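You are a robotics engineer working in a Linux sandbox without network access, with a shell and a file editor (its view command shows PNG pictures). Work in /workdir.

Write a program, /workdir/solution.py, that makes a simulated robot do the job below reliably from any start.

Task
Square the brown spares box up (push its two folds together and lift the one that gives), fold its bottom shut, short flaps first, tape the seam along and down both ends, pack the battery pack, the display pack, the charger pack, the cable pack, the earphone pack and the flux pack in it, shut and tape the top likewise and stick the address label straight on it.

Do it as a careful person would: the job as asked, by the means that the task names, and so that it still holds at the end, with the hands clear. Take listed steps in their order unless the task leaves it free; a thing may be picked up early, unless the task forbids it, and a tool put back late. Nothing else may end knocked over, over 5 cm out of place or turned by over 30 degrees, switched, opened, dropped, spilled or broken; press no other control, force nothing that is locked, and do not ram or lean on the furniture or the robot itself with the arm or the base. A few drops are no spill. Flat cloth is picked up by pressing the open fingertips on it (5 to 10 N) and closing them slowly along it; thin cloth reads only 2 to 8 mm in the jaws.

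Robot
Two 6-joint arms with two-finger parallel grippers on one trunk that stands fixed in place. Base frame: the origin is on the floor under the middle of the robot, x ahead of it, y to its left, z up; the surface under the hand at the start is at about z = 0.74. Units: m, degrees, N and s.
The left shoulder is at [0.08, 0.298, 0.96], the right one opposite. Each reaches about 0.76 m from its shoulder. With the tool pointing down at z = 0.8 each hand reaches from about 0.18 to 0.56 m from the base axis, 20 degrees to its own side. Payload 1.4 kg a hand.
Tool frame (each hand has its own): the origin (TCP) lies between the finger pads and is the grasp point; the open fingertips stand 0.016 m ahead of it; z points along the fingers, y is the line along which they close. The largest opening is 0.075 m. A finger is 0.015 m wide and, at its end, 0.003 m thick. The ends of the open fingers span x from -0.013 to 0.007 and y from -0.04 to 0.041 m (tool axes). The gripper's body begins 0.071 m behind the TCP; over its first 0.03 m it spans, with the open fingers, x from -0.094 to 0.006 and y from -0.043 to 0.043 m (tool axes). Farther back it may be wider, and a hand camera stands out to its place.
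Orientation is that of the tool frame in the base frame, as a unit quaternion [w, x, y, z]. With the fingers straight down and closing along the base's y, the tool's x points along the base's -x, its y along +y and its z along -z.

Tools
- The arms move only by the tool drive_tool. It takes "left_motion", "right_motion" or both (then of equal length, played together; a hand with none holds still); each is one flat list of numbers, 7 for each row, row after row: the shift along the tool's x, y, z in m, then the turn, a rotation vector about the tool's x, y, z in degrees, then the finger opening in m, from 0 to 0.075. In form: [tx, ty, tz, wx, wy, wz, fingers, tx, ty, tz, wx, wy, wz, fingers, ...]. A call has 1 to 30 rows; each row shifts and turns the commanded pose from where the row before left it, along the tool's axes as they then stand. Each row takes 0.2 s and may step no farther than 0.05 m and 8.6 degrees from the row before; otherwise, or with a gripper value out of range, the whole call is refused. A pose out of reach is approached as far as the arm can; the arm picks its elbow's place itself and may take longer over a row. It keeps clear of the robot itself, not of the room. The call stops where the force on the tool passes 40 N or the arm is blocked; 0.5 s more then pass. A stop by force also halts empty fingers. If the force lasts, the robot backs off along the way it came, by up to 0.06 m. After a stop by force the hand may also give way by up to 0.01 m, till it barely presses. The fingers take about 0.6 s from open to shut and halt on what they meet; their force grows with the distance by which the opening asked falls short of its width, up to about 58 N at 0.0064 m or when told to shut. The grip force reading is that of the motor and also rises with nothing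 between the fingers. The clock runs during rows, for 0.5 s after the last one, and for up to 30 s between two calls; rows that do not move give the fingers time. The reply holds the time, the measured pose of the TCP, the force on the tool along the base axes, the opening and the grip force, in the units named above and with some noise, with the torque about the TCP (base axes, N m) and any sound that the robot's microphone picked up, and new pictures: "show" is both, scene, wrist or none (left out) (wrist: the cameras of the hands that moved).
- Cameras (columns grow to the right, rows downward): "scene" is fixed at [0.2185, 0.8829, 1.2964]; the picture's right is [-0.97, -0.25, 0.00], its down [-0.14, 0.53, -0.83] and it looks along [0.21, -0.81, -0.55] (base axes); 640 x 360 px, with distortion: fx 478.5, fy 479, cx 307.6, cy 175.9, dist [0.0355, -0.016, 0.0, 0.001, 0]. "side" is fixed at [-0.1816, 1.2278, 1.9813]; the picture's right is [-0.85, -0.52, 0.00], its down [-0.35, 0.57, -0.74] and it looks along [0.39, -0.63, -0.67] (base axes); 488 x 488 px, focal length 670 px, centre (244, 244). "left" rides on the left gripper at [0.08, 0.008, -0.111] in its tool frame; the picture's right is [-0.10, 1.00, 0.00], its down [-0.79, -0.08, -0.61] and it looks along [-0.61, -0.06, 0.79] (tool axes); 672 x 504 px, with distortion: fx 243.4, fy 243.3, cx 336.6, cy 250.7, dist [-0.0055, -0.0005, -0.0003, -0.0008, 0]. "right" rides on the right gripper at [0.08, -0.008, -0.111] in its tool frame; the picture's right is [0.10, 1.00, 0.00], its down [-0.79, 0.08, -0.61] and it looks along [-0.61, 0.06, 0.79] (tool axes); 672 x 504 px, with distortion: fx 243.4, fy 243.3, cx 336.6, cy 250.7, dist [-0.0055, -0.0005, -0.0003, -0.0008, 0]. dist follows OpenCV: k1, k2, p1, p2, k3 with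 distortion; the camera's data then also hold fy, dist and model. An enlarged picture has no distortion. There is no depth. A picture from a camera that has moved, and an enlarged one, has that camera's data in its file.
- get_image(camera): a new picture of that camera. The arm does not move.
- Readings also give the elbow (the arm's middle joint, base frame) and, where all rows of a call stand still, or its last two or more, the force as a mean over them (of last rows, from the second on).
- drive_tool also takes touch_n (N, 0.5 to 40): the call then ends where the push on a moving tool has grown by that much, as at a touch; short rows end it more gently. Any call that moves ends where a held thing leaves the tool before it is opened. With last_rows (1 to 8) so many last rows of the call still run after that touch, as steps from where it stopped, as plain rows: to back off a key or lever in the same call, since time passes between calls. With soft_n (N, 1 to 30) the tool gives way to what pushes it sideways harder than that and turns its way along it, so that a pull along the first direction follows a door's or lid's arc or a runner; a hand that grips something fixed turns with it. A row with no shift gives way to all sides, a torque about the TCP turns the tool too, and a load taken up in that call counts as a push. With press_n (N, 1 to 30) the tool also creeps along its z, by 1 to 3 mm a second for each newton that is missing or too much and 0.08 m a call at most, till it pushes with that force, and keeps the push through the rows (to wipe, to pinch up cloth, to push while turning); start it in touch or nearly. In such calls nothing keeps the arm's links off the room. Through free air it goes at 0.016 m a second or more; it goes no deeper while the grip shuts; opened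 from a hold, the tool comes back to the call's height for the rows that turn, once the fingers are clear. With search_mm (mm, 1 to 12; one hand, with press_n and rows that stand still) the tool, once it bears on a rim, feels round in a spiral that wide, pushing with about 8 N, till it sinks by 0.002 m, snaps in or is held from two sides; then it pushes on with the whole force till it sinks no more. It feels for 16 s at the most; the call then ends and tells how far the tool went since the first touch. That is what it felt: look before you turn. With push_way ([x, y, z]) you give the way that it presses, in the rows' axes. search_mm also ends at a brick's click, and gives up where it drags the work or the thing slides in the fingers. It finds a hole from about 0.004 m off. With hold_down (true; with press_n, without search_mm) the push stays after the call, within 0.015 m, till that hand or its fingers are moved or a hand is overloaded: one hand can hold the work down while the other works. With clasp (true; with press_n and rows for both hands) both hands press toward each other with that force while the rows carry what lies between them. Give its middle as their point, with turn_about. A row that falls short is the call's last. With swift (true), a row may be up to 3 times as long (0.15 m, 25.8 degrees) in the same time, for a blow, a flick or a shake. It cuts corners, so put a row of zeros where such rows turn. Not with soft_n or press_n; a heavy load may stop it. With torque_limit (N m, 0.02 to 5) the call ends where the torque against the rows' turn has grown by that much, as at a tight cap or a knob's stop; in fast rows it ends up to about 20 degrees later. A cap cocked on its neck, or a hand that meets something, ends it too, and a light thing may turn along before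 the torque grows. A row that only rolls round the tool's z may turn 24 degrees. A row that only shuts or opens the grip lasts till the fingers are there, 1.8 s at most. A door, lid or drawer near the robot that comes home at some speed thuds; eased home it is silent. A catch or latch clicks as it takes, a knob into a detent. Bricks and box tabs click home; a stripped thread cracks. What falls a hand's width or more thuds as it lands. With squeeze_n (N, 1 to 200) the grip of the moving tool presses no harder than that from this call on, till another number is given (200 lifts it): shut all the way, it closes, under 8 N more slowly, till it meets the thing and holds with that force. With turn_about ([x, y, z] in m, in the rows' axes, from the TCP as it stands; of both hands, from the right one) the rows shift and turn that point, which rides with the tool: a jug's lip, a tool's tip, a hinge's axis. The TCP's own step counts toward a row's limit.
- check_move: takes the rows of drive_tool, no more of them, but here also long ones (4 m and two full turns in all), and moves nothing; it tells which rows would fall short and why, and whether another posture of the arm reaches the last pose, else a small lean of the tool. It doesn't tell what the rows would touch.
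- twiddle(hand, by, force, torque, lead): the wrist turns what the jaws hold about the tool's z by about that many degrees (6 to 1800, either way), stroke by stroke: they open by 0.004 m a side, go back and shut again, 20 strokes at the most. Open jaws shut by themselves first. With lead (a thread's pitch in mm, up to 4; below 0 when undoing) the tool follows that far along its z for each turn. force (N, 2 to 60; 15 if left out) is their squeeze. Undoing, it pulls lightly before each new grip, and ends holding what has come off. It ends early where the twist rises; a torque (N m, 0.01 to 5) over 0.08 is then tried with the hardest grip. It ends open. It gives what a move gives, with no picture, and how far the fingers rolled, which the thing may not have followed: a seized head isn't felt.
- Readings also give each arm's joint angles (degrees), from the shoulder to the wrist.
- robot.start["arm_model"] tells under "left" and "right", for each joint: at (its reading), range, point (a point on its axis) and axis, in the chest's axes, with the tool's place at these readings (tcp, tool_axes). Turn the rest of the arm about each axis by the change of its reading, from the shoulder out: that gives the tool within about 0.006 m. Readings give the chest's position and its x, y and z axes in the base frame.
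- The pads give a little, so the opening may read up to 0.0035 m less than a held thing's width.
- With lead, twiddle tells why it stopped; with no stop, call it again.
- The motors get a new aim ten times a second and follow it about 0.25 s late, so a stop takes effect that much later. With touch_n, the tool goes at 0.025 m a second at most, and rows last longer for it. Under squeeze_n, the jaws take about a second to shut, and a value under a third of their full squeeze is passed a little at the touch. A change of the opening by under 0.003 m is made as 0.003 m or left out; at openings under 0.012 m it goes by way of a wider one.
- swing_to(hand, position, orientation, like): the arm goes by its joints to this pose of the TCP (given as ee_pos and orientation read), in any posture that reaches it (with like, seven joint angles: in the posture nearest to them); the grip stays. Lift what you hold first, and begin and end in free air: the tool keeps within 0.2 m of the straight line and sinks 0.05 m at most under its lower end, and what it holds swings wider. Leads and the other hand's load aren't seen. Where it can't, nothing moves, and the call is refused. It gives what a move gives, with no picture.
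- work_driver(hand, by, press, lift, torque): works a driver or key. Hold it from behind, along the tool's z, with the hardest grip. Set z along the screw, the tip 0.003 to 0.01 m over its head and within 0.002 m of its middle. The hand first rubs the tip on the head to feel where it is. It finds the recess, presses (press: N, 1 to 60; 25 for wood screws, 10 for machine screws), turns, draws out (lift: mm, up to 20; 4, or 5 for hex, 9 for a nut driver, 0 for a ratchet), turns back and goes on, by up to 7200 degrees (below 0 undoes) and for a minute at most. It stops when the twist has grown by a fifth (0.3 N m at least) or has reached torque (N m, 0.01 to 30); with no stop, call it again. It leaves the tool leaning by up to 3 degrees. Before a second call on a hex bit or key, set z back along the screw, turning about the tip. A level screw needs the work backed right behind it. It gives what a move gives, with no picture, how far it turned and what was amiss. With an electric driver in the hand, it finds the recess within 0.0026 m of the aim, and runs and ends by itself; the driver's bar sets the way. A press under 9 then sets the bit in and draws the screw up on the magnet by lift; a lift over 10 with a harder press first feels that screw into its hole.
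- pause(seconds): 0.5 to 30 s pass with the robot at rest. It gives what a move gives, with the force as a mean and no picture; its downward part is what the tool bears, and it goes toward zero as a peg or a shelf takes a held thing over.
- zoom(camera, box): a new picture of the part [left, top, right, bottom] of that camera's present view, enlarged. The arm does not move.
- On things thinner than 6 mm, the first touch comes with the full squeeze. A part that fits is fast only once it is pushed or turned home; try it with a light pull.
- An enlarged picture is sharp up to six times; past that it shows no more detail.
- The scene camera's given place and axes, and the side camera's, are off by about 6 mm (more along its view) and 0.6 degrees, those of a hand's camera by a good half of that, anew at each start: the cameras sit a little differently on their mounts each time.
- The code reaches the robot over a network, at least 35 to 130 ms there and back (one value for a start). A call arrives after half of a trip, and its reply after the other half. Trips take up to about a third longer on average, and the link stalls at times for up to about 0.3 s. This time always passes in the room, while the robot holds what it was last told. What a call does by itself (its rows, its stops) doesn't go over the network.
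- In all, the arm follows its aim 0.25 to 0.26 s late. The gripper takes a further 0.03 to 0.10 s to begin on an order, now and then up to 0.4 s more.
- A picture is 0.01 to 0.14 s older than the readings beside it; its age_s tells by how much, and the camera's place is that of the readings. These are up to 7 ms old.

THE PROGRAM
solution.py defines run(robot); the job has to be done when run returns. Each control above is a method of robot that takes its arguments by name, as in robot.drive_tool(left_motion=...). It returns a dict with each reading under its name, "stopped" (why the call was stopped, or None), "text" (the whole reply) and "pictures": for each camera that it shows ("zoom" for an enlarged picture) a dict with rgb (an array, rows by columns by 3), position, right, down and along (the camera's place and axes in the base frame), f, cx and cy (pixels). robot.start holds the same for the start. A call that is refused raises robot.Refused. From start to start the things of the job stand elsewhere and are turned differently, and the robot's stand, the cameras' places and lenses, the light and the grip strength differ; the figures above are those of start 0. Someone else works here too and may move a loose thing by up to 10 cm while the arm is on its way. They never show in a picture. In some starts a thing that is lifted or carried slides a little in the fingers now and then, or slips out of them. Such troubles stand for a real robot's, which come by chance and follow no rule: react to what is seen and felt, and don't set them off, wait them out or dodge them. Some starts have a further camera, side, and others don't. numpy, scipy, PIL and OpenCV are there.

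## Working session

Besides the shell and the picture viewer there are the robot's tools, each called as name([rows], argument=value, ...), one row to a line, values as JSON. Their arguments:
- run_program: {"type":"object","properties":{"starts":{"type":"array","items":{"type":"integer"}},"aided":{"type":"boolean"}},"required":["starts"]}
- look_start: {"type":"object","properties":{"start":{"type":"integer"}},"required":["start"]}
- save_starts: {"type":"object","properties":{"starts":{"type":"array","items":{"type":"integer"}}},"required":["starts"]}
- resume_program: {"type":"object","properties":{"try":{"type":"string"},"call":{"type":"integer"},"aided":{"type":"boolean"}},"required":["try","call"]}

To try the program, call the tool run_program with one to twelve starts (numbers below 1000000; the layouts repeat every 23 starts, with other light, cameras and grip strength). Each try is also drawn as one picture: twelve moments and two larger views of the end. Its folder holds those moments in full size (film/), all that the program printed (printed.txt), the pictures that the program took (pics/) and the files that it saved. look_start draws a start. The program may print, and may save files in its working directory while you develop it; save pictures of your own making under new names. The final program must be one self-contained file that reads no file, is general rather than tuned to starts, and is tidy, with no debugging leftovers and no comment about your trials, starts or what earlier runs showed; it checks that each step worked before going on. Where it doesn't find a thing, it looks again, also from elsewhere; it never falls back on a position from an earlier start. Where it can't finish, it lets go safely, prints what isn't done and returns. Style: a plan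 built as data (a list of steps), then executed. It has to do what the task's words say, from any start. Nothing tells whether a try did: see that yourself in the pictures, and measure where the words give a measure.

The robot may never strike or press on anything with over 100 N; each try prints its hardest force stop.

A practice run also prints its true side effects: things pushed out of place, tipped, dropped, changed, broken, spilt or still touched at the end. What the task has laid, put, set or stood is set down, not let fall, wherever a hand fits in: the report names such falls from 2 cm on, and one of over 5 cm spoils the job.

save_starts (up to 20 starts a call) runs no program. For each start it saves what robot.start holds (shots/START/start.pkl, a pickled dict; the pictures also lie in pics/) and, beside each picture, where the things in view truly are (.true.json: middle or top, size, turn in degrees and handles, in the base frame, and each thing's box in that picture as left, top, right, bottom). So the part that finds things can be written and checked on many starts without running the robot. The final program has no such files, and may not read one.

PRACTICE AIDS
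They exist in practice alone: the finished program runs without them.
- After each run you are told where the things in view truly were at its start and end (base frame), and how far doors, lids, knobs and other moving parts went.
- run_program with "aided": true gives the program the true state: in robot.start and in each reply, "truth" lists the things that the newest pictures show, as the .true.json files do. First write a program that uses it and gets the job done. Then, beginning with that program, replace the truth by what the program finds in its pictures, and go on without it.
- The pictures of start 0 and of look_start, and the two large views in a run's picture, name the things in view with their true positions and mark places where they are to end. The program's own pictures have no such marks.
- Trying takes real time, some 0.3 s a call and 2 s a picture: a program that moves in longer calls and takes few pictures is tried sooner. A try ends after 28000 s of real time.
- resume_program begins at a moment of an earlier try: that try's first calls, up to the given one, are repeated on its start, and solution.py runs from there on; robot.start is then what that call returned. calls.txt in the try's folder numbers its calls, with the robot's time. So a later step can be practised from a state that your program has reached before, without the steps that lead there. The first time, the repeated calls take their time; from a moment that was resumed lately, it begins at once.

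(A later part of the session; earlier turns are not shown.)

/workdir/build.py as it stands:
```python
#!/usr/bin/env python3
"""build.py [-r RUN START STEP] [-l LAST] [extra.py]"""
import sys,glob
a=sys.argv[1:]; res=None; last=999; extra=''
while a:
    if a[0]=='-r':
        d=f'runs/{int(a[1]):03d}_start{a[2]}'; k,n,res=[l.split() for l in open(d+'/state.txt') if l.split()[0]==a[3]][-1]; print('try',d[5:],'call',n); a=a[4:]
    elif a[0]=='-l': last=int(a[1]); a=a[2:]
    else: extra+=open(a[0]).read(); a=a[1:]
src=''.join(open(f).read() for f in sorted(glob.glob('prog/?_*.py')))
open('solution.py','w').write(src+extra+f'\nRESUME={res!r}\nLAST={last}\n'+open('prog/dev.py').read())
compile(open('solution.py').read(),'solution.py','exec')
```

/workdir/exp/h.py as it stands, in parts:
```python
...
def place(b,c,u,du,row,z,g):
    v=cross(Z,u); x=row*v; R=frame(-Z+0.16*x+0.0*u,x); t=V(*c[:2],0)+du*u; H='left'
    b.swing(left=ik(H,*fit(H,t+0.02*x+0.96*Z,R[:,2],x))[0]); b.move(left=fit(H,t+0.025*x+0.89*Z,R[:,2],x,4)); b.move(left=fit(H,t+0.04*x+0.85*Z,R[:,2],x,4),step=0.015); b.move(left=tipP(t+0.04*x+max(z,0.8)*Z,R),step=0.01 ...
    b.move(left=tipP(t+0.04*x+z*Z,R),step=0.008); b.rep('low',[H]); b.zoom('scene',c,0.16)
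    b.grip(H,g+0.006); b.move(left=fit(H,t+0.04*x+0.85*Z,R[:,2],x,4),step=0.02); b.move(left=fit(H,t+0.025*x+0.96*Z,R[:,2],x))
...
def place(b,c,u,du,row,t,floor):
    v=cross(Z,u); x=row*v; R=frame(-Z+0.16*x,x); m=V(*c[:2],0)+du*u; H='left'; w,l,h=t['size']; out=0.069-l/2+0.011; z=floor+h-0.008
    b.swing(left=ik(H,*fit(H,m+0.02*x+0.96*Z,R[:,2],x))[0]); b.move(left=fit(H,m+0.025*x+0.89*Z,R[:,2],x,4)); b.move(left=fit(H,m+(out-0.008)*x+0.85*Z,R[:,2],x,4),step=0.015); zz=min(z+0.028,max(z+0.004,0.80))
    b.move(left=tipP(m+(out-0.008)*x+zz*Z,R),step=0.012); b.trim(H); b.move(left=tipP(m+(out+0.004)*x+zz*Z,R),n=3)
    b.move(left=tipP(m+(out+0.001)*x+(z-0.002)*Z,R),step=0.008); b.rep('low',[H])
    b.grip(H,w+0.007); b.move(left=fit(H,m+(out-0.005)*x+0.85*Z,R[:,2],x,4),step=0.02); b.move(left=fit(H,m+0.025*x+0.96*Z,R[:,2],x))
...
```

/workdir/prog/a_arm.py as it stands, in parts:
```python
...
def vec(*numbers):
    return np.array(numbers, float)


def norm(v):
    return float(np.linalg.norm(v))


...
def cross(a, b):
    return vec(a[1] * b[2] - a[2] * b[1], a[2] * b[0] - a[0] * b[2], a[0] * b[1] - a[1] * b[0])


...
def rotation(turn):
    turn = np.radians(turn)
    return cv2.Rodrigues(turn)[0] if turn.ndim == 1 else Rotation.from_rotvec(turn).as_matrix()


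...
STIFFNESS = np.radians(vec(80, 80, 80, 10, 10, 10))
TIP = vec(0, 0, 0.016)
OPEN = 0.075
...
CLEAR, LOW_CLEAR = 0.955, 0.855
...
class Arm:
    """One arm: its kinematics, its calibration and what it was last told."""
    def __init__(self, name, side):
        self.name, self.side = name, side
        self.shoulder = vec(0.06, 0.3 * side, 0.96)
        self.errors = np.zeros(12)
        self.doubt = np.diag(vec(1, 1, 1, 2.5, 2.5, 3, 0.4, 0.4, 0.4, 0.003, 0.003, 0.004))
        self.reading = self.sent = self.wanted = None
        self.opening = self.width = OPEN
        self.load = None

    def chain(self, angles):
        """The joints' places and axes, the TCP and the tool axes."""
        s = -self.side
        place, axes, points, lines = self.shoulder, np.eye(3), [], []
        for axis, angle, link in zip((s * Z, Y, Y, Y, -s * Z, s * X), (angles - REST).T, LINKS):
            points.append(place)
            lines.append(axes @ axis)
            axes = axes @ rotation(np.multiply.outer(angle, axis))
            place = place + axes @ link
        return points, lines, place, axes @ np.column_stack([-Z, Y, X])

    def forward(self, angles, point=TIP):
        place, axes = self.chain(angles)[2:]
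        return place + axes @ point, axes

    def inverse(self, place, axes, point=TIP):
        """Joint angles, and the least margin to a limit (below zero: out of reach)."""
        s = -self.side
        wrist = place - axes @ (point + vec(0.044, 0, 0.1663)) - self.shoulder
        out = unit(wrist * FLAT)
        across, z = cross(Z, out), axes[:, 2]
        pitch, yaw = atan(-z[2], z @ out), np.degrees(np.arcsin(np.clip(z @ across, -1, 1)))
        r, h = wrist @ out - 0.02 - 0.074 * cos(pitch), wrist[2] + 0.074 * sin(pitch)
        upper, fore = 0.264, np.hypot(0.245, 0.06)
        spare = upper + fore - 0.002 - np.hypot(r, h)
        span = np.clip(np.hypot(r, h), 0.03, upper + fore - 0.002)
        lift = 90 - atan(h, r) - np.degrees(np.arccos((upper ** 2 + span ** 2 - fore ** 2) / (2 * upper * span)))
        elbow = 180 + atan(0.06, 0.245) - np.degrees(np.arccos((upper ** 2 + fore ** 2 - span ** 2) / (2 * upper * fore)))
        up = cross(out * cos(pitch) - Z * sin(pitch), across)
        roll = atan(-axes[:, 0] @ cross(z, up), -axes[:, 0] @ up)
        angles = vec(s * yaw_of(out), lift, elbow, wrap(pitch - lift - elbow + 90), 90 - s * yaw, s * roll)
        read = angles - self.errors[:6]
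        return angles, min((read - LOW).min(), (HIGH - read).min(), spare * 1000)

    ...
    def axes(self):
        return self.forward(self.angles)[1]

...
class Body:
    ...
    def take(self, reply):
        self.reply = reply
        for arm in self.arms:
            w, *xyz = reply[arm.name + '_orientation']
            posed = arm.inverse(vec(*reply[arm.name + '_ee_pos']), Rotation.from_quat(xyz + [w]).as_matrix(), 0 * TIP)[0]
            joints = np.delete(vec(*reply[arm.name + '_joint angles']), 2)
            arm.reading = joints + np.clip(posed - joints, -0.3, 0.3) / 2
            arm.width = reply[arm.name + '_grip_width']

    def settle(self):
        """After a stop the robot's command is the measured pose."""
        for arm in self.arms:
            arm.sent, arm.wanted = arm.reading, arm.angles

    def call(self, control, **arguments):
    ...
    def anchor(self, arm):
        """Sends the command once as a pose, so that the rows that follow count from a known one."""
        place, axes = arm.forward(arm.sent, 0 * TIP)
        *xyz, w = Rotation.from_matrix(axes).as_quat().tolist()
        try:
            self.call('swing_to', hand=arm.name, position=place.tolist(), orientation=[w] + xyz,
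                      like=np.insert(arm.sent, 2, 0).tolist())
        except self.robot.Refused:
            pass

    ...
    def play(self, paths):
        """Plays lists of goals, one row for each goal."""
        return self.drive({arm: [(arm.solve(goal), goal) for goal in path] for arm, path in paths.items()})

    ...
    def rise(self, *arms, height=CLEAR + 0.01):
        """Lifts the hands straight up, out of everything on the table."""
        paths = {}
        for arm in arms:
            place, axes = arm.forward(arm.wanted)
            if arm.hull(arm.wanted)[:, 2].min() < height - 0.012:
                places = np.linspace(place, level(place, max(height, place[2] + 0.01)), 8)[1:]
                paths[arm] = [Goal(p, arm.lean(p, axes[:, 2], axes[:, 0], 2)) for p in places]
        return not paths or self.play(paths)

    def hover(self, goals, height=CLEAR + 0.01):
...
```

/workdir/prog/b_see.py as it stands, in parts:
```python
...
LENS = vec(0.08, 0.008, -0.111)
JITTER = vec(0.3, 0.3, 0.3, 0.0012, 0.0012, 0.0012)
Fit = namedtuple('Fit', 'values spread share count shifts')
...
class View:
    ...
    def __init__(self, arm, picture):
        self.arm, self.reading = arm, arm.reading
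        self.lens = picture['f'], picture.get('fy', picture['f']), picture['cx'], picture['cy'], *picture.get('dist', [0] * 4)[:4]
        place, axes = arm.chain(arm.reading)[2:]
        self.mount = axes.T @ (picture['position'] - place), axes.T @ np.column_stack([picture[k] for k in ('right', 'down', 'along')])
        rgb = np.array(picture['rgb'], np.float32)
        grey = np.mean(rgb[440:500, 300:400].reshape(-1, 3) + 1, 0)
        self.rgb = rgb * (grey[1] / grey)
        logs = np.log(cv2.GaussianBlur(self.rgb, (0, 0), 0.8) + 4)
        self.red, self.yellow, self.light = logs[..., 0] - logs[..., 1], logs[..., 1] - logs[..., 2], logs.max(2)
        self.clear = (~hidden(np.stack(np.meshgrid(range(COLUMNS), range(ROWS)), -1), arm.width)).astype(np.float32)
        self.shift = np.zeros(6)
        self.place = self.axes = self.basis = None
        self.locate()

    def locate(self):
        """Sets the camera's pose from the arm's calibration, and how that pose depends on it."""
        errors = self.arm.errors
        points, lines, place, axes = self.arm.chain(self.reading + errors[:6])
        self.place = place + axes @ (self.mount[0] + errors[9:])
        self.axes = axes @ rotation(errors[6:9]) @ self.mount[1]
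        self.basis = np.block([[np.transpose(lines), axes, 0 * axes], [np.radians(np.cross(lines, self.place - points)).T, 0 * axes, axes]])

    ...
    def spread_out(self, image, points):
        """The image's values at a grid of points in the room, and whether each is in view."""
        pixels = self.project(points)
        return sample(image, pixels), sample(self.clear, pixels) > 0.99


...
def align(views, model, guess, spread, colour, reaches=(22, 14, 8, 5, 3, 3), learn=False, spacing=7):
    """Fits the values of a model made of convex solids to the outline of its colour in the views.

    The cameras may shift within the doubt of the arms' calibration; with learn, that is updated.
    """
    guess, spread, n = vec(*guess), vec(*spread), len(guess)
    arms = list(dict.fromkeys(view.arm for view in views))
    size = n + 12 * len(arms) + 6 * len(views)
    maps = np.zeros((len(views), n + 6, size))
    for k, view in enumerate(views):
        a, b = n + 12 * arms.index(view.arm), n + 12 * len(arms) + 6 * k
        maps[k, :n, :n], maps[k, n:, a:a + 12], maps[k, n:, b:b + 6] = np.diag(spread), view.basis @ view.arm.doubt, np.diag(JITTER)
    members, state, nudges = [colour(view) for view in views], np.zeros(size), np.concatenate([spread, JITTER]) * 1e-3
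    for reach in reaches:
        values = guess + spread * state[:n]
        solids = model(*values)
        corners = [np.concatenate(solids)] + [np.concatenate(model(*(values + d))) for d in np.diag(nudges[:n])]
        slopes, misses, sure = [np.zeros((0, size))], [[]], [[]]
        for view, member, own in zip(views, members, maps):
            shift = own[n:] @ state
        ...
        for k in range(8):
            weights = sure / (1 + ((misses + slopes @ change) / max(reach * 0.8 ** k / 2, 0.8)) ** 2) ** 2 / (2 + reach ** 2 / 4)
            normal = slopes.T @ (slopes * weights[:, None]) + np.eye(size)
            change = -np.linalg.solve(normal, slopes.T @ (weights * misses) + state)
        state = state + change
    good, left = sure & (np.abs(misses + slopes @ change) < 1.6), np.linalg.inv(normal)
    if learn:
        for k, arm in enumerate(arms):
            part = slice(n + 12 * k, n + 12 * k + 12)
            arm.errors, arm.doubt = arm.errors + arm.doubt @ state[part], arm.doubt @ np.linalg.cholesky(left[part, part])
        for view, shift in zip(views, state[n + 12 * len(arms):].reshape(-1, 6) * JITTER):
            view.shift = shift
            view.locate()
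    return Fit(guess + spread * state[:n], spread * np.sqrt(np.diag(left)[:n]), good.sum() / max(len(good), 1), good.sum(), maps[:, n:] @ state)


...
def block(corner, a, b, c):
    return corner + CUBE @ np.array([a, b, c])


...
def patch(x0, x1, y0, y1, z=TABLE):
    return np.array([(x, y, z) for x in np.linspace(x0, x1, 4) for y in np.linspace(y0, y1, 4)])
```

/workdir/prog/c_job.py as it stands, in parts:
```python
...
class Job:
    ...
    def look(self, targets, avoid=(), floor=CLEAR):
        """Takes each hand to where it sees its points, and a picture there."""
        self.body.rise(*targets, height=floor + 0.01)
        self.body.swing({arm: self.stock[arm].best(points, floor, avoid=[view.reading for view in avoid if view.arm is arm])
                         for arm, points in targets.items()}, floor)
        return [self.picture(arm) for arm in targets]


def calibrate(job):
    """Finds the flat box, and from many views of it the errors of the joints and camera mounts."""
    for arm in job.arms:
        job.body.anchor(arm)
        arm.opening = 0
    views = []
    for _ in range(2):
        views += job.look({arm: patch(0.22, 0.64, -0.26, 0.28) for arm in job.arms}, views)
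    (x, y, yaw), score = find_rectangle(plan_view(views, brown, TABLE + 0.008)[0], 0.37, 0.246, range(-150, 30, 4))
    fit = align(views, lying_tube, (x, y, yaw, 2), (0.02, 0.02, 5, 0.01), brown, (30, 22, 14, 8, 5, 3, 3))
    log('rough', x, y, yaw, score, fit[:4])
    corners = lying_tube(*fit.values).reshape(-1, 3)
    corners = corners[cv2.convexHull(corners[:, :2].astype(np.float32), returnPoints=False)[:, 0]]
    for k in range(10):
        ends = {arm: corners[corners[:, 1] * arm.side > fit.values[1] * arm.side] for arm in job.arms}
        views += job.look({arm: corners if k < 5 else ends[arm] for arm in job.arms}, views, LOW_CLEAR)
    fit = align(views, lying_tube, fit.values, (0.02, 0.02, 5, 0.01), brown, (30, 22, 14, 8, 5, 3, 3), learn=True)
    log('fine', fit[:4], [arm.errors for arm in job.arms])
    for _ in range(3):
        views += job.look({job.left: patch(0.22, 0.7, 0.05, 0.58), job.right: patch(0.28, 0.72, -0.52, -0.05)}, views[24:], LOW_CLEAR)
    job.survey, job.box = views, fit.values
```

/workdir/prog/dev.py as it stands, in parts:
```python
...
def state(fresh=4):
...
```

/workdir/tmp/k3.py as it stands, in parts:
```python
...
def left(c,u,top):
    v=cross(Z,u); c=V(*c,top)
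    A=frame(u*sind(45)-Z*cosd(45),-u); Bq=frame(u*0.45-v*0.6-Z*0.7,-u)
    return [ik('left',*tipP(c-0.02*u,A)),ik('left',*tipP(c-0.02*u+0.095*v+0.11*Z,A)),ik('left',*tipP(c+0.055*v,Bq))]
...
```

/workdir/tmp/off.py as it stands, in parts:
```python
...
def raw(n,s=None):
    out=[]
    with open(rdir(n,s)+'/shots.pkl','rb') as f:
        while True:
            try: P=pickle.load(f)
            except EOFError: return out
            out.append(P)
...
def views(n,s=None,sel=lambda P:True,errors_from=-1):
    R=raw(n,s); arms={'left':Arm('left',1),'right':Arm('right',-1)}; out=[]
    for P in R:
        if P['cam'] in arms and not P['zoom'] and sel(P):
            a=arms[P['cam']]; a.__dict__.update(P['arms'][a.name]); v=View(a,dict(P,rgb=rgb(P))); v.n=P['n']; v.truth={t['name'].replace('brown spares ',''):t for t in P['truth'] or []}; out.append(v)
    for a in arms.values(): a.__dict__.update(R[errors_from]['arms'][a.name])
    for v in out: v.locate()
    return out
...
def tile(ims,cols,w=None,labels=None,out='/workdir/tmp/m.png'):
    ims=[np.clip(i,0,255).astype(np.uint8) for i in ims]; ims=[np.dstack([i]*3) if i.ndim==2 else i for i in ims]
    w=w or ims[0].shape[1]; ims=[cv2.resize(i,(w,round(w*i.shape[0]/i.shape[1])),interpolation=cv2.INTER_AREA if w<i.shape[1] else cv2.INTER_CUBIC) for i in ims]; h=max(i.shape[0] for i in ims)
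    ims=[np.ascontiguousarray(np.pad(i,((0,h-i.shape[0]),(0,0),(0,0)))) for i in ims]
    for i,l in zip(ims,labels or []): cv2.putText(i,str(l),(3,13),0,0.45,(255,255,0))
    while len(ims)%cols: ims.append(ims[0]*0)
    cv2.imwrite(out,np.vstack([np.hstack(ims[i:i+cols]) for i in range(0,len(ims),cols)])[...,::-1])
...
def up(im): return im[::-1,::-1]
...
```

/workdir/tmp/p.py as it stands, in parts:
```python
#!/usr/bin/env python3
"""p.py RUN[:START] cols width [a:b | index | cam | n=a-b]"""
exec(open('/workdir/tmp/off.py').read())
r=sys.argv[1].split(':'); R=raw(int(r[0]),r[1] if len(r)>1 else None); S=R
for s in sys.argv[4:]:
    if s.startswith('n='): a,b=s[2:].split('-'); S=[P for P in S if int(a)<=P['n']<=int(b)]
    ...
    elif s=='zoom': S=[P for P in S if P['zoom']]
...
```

View /workdir/tmp/m.png

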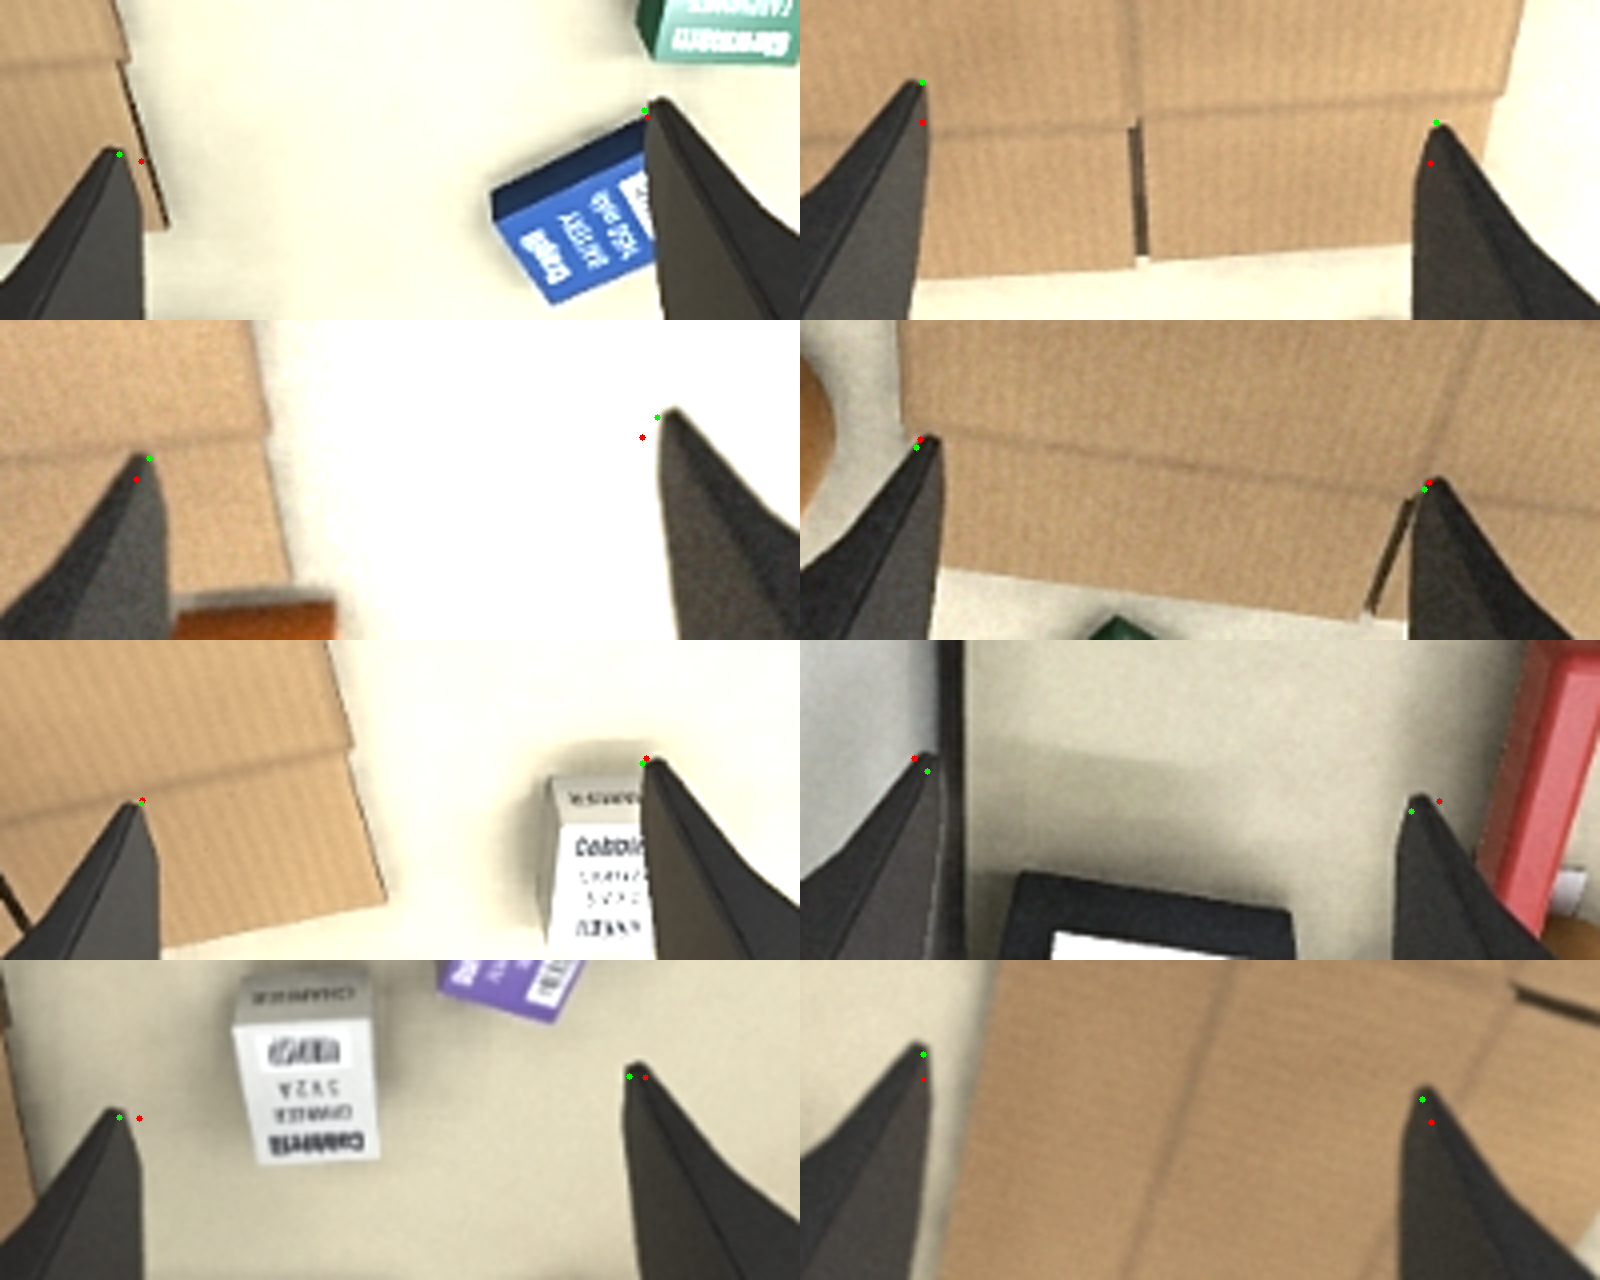

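```bash
cd /workdir && python3 - <<'E'
p='prog/a_arm.py'; s=open(p).read()
s=s.replace('''        self.errors = np.zeros(12)
        self.doubt = np.diag(vec(1, 1, 1, 2.5, 2.5, 3, 0.4, 0.4, 0.4, 0.003, 0.003, 0.004))
''','''        self.errors, self.doubt, self.stand = np.zeros(len(DOUBT)), np.diag(DOUBT), np.eye(3)
''')
s=s.replace('''TIP = vec(0, 0, 0.016)''','''# How far off the joints' zeros, the camera's turn and shift, and the shoulder's turn and shift may be.
DOUBT = vec(0.6, 0.6, 0.7, 2.5, 2.5, 3, 0.4, 0.4, 0.3, 0.004, 0.0025, 0.005, 0.5, 0.7, 0.1, 0.008, 0.005, 0.004)
TIP = vec(0, 0, 0.016)''')
s=s.replace('''    def chain(self, angles):''','''    def correct(self, change, doubt):
        self.errors, self.doubt = self.errors + change, doubt
        self.stand, self.shoulder = rotation(self.errors[12:15]), self.shoulder + change[15:]

    def chain(self, angles):''')
s=s.replace("self.shoulder, np.eye(3), [], []","self.shoulder, self.stand, [], []")
s=s.replace('''        wrist = place - axes @ (point + vec(0.044, 0, 0.1663)) - self.shoulder
''','''        axes = self.stand.T @ axes
        wrist = (place - self.shoulder) @ self.stand - axes @ (point + vec(0.044, 0, 0.1663))
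''')
s=s.replace('''            posed = arm.inverse(''','''            posed = arm.ideal().inverse(''')
s=s.replace('''    def correct(self''','''    def ideal(self):
        return Arm(self.name, self.side)

    def correct(self''')
s=s.replace("place, axes = arm.forward(arm.sent, 0 * TIP)","place, axes = arm.ideal().chain(arm.sent)[2:]")
open(p,'w').write(s)
p='prog/b_see.py'; s=open(p).read()
s=s.replace("place, axes = arm.chain(arm.reading)[2:]","place, axes = arm.ideal().chain(arm.reading)[2:]")
s=s.replace("errors[9:])","errors[9:12])")
s=s.replace('''        self.basis = np.block([[np.transpose(lines), axes, 0 * axes], [np.radians(np.cross(lines, self.place - points)).T, 0 * axes, axes]])''',
'''        one, none = np.eye(3), np.zeros((3, 3))
        swings = (np.radians(np.cross(about, self.place - at)).T for about, at in ((lines, points), (one, points[0])))
        self.basis = np.block([[np.transpose(lines), axes, none, one, none], [next(swings), none, axes, next(swings), one]])''')
s=s.replace("guess, spread, n = vec(*guess), vec(*spread), len(guess)","guess, spread, n, m = vec(*guess), vec(*spread), len(guess), len(DOUBT)")
s=s.replace("12 * len(arms)","m * len(arms)").replace("12 * arms.index","m * arms.index").replace("a:a + 12","a:a + m").replace("slice(n + 12 * k, n + 12 * k + 12)","slice(n + m * k, n + m * k + m)")
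s=s.replace("arm.errors, arm.doubt = arm.errors + arm.doubt @ state[part], arm.doubt @ np.linalg.cholesky(left[part, part])","arm.correct(arm.doubt @ state[part], arm.doubt @ np.linalg.cholesky(left[part, part]))")
s=s.replace("JITTER = vec(0.3, 0.3, 0.3, 0.0012, 0.0012, 0.0012)","JITTER = vec(0.25, 0.25, 0.25, 0.001, 0.001, 0.001)")
open(p,'w').write(s)
E
cat > tmp/t.py <<'E'
exec(open('/workdir/tmp/off.py').read())
for s,box in ((20,(0.3492,0.0529,-12.82,2)),(3,(0.3486,-0.02484,-86.49,2))):
    V=views(59,s)
    for a in {v.arm for v in V}: a.errors,a.doubt,a.stand=np.zeros(18),np.diag(DOUBT),np.eye(3)
    for v in V: v.locate()
    t=time.time(); f=align(V[:24],lying_tube,box,(0.02,0.02,5,0.01),brown,(30,22,14,8,5,3)); print(f[:4])
    f=align(V[:24],lying_tube,f.values,(1e-4,1e-4,0.02,0.01),brown,(30,22,14,8,5,3,3),learn=True); print(f[:4],time.time()-t); box=f.values
    for a in V[0].arm,V[1].arm: print((a.errors*np.where(DOUBT<0.02,1000,1)).round(1))
    for v in V[24:]:
        v.locate(); f=align([v],lying_tube,box,(0.02,0.02,5,0.01),brown,(14,8,5,3,3))
        print(s,v.n,((f.values-box)*(1000,1000,1,1)).round(1),round(f.share,2),f.count,v.arm.forward(v.reading+v.arm.errors[:6])[0][2].round(4))
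E
sed -i 's/a.__dict__.update(P\[.arms.\]\[a.name\]); v=View/a.__dict__.update(P["arms"][a.name]); a.errors=np.r_[a.errors,np.zeros(18-len(a.errors))]; v=View/; s/for a in arms.values(): a.__dict__.update(R\[errors_from\]\[.arms.\]\[a.name\])/for a in arms.values(): a.__dict__.update(R[errors_from]["arms"][a.name]); a.errors=np.r_[a.errors,np.zeros(18-len(a.errors))]/' tmp/off.py; python3 tmp/t.py
```

```text
(array([  0.3475,   0.06  , -11.2191,   2.    ]), array([0.0055, 0.0041, 0.4322, 0.01  ]), np.float64(0.8661417322834646), np.int64(2420))
(array([  0.3475,   0.06  , -11.219 ,   2.    ]), array([0.0001, 0.0001, 0.02  , 0.01  ]), np.float64(0.8644189383070301), np.int64(2410)) 2.4040846824645996
[ 0.1  0.1  0.3 -3.9 -0.7  0.5 -0.  -0.2 -0.1 -1.2  2.2 -0.1 -0.1 -0.2 -0.  -9.5  1.6 -0.4]
[-0.4  0.   0.1  2.6 -0.1  0.6 -0.   0.  -0.  -0.7  0.7 -4.2 -0.1 -0.3 -0.   9.7 -2.1 -2.7]
20 43 [ 0.3 -0.3  0.2  0. ] 0.95 36 0.94
20 44 [ 2.5  1.3 -0.3 -0. ] 0.92 59 0.9204
20 46 [-3.   0.7  0.1 -0. ] 0.58 26 0.9145
20 47 [-0.3  1.   0.  -0. ] 0.76 79 1.0519
20 50 [0.5 2.5 0.7 0. ] 0.83 91 0.8874
20 51 [ 1.  -2.2 -0.1 -0. ] 1.0 16 0.955
20 55 [ 1.4  0.3 -0.  -0. ] 0.99 91 0.7493
20 60 [-2.3  1.4  0.   0. ] 0.93 97 0.7607
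20 65 [ 0.1  2.4  0.2 -0. ] 0.95 199 0.7495
20 71 [-8.2  5.6 -2.  -0. ] 0.94 85 0.753
20 76 [-9.1  6.2 -2.7 -0. ] 0.78 69 0.754
20 81 [ 0.3  9.4  0.4 -0. ] 0.61 46 0.7527
(array([  0.3485,  -0.0312, -87.8487,   1.9997]), array([0.0055, 0.004 , 0.4266, 0.01  ]), np.float64(0.8320264135369376), np.int64(2016))
(array([  0.3485,  -0.0312, -87.8488,   1.9995]), array([0.0001, 0.0001, 0.02  , 0.01  ]), np.float64(0.8287474332648871), np.int64(2018)) 3.6683411598205566
[-0.3  0.2  0.5 -0.4 -0.   2.   0.1 -0.1 -0.1 -4.4  0.9  3.6 -0.2 -0.5  0.   6.2  5.4 -3.1]
[ 0.   0.1  0.2 -4.  -2.6  5.3 -0.4 -0.5  0.1 -4.7 -1.  -2.7 -0.5 -0.6  0.  -6.  -5.2 -1. ]
3 43 [ 1.6 -1.9  0.1 -0. ] 1.0 16 0.9374
3 44 [-3.1 -2.8  0.4 -0. ] 0.86 57 0.9208
3 46 [-3.6  0.4 -0.5 -0. ] 1.0 48 0.9703
3 47 [-2.7  1.1  0.4  0. ] 0.94 82 1.0519
3 50 [-0.2 -1.3  0.4 -0. ] 0.76 59 0.8858
3 51 [ 0.4  2.8 -0.1  0. ] 1.0 15 0.9557
3 55 [0.5 1.4 0.1 0. ] 1.0 82 0.7483
3 60 [-2.8 -0.2 -0.2  0. ] 0.72 87 0.7507
3 65 [-0.5  2.4  0.2 -0. ] 0.77 140 0.7483
3 71 [ 7.4  0.5  0.2 -0. ] 0.59 48 0.749
3 76 [ 0.9 -0.3 -0.4 -0. ] 0.37 46 0.7509
3 81 [-0.3  0.5 -1.  -0. ] 0.51 93 0.7478
```

```bash
cd /workdir && cat > tmp/t.py <<'E'
exec(open('/workdir/tmp/off.py').read())
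for s in (20,3):
  for P in raw(59,s)[28:]:
    a=P['arms'][P['cam']]
    print(P['n'],P['cam'],[(t['name'][13:],t['centre'],t['yaw']) for t in P['truth'] if t['name'].endswith(('box','back wall'))],a['reading'].round(),(a['sent']-a['reading']).round(1),P.get('age_s'))
E
python3 tmp/t.py
```

```text
50 left [('box', [0.271, 0.076, 0.742], -11.0)] [-26. -14. 149.  47.  54.  68.] [-0.5 -0.1  0.5 -0.4 -1.   0.6] 0.026
51 right [('box', [0.271, 0.076, 0.742], -11.0)] [ 34.  35.  80.  68. 135. -79.] [-0.4  1.  -1.  -0.3  1.1  0.6] 0.041Traceback (most recent call last):
  File "/workdir/tmp/t.py", line 5, in <module>
    print(P['n'],P['cam'],[(t['name'][13:],t['centre'],t['yaw']) for t in P['truth'] if t['name'].endswith(('box','back wall'))],a['reading'].round(),(a['sent']-a['reading']).round(1),P.get('age_s'))
                                                       ~^^^^^^^
KeyError: 'yaw'
```

```bash
cd /workdir && sed -i "s/t\['yaw'\]/t.get('yaw')/" tmp/t.py && python3 tmp/t.py | cut -c1-220 | grep -v "^5[01]"
```

```text
55 left [('box back wall', [0.418, 0.048, 0.751], None)] [ 32.  23. 131.  22.  98.  33.] [-0.2  2.5  1.  -3.4  0.6 -0.6] 0.048
60 left [('box back wall', [0.418, 0.048, 0.751], None)] [ 34.  20. 137.   3.  75.  17.] [  1.4   4.7   3.  -10.8   6.5  -0.7] 0.017
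65 left [('box', [0.271, 0.076, 0.742], -11.0), ('box back wall', [0.418, 0.048, 0.751], None)] [ 51.  26. 130.  18. 104. -39.] [-0.5  2.5  0.7 -2.9 -0.3 -0.1] 0.02
71 right [('box', [0.271, 0.076, 0.746], -11.0), ('box back wall', [0.419, 0.048, 0.75], None)] [45. 71. 41. 49. 97. 42.] [-0.1  2.1  2.9 -3.3 -0.8 -0.4] 0.023
76 right [('box', [0.271, 0.076, 0.746], -11.0), ('box back wall', [0.419, 0.048, 0.749], None)] [38. 44. 96.  9. 78. 16.] [-0.2  3.5  1.2 -3.   1.1 -0.2] 0.046
81 right [('box', [0.271, 0.077, 0.746], -11.0), ('box back wall', [0.418, 0.048, 0.749], None)] [ 52.  70.  46.  52. 103. -42.] [-0.5  2.8  1.3 -2.6  0.1 -0.4] 0.019
55 left [('box', [0.339, 0.038, 0.742], -88.0), ('box back wall', [0.344, -0.112, 0.751], None)] [33. 41. 99. 31. 96. 29.] [ 0.   2.8  0.2 -1.9  0.7  0.5] 0.028
60 left [('box', [0.339, 0.038, 0.742], -88.0), ('box back wall', [0.344, -0.112, 0.751], None)] [ 36.  26. 131.  -4.  78.  13.] [ 0.4  3.8  0.5 -3.3 -0.4 -0.6] 0.015
65 left [('box', [0.339, 0.038, 0.742], -88.0), ('box back wall', [0.344, -0.112, 0.751], None)] [ 48.  36. 111.  21. 102. -47.] [-0.1  2.8  0.3 -2.3 -0.1  0. ] 0.035
71 right [('box', [0.339, 0.038, 0.746], -88.0), ('box back wall', [0.344, -0.112, 0.749], None)] [ 25.  39. 102.  33.  97.  20.] [-0.3  2.3  1.5 -3.  -0.1 -0.8] 0.023
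76 right [('box', [0.34, 0.038, 0.746], -89.0), ('box back wall', [0.343, -0.112, 0.749], None)] [ 24.  24. 136.   0.  75.   2.] [ 0.4  3.4  1.1 -3.8  0.7  0.4] 0.044
81 right [('box', [0.34, 0.038, 0.746], -89.0), ('box back wall', [0.343, -0.112, 0.749], None)] [ 39.  33. 119.  20. 103. -56.] [-0.1  2.6  1.1 -3.1 -0.8  0.3] 0.031
```

```bash
cd /workdir && cat > tmp/t.py <<'E'
exec(open('/workdir/tmp/off.py').read())
GRID=np.stack(np.meshgrid(np.arange(0.0, 0.95, 0.002), np.arange(-0.7, 0.8, 0.002), 0.0, indexing='ij'), -1)[:, :, 0]
def mosaic(V,z):
    S=[]
    for v in V:
        im,ok=v.spread_out(v.rgb,GRID+z*Z); ok&=np.linalg.norm(GRID+z*Z-v.place,axis=2)<3*(v.place[2]-z); ok&=(GRID+z*Z-v.place)@v.axes[:,2]>0.05
        S.append(np.where(ok[...,None],im,np.nan))
    im=up(np.nan_to_num(np.nanmedian(S,0))).astype(np.uint8).copy()
    for x in np.arange(0,1,0.1): cv2.line(im,(0,int((0.95-x)/0.002)),(8,int((0.95-x)/0.002)),(255,0,0)); cv2.putText(im,f'{x:.1f}',(10,int((0.95-x)/0.002)+4),0,0.35,(255,0,0))
    for y in np.arange(-0.6,0.8,0.1): cv2.line(im,(int((0.8-y)/0.002),0),(int((0.8-y)/0.002),8),(255,0,0)); cv2.putText(im,f'{y:.1f}',(int((0.8-y)/0.002)-10,20),0,0.35,(255,0,0))
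    return im
import warnings; warnings.simplefilter('ignore')
ims=[]
for r,s in ((59,20),(59,3),(58,12),(58,7)):
    V=views(r,s)[:30]; ims.append(mosaic(V,0.74))
tile(ims,2)
E
python3 tmp/t.py
```

```text
(no output)
```

View /workdir/tmp/m.png

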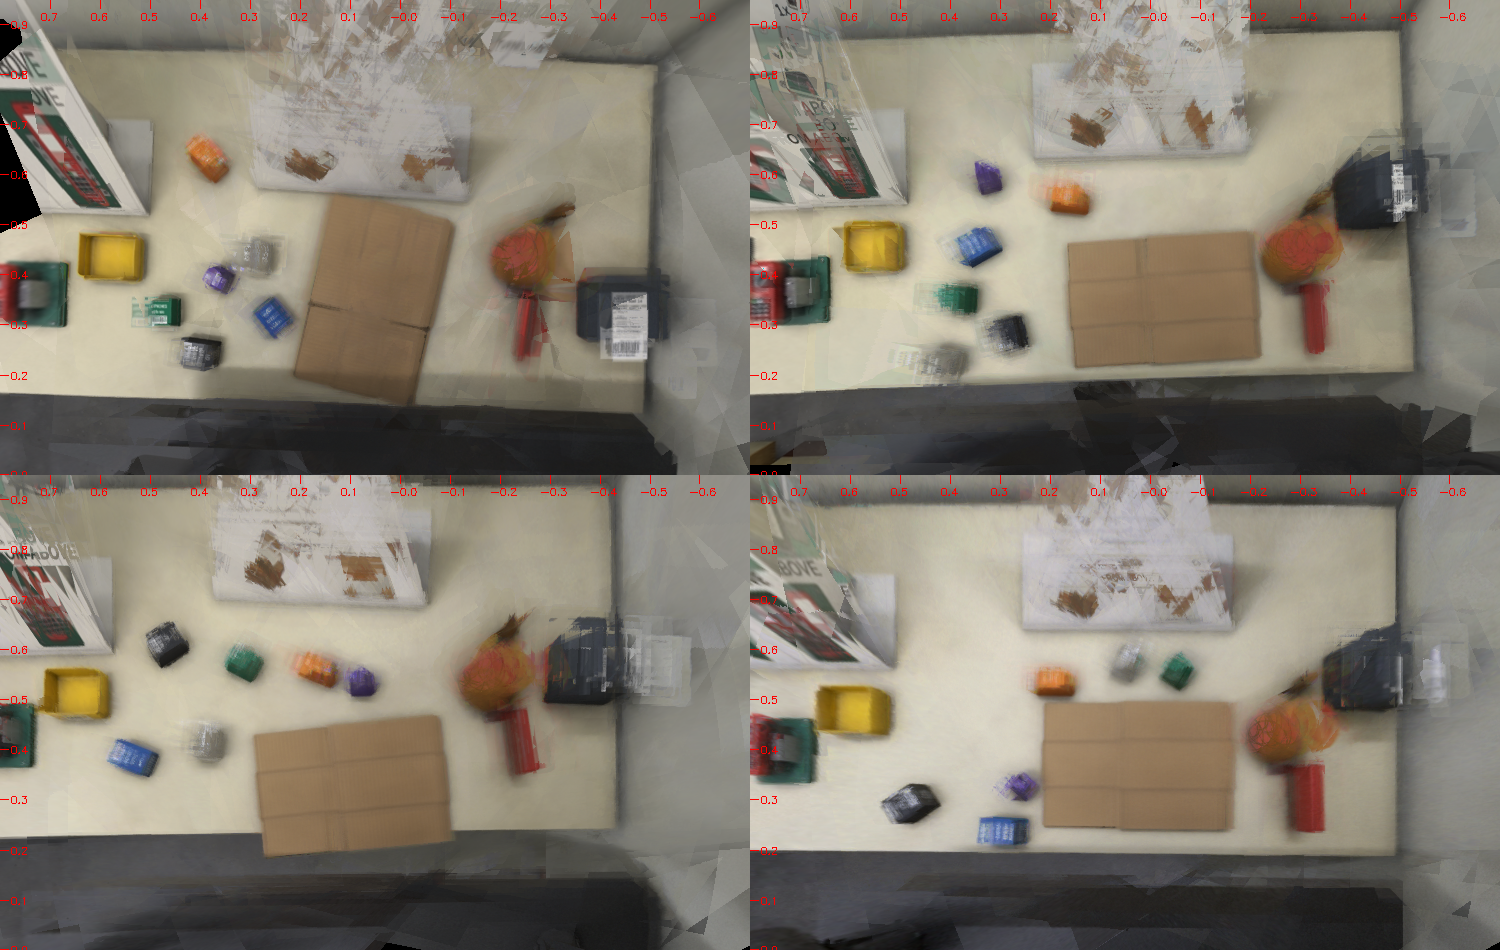

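```bash
cd /workdir && python3 - <<'E'
p='prog/c_job.py'; s=open(p).read()
s=s.replace('''    fit = align(views, lying_tube, fit.values, (0.02, 0.02, 5, 0.01), brown, (30, 22, 14, 8, 5, 3, 3), learn=True)
''','''    fit = align(views, lying_tube, fit.values, (0.02, 0.02, 5, 0.01), brown, (30, 22, 14, 8, 5))
    fit = align(views, lying_tube, fit.values, (1e-4, 1e-4, 0.02, 0.01), brown, (30, 22, 14, 8, 5, 3, 3), learn=True)
''')
s=s.replace('''        job.body.anchor(arm)
''','')
s=s.replace("patch(0.22, 0.64, -0.26, 0.28)","patch(0.2, 0.66, -0.26, 0.3)")
s=s.replace('''    for _ in range(3):
        views += job.look({job.left: patch(0.22, 0.7, 0.05, 0.58), job.right: patch(0.28, 0.72, -0.52, -0.05)}, views[24:], LOW_CLEAR)''',
'''    for _ in range(3):
        views += job.look({job.left: patch(0.2, 0.75, 0.05, 0.6), job.right: patch(0.22, 0.78, -0.5, 0)}, views[24:])''')
open(p,'w').write(s)
p='prog/a_arm.py'; s=open(p).read()
s=s.replace('''            arm.sent, arm.wanted = arm.reading, arm.angles
''','''            arm.sent, arm.wanted, arm.adrift = arm.reading, arm.angles, True
''')
s=s.replace("        self.load = None\n","        self.load, self.adrift = None, True\n")
s=s.replace('''                      like=np.insert(arm.sent, 2, 0).tolist())
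''','''                      like=np.insert(arm.sent, 2, 0).tolist())
            arm.adrift = False
''')
s=s.replace('''        return not paths or self.play(paths)
''','''        done = not paths or self.play(paths)
        for arm in arms:
            if done and arm.adrift:
                self.anchor(arm)
        return done
''')
open(p,'w').write(s)
E
./build.py
```

```text
(no output)
```

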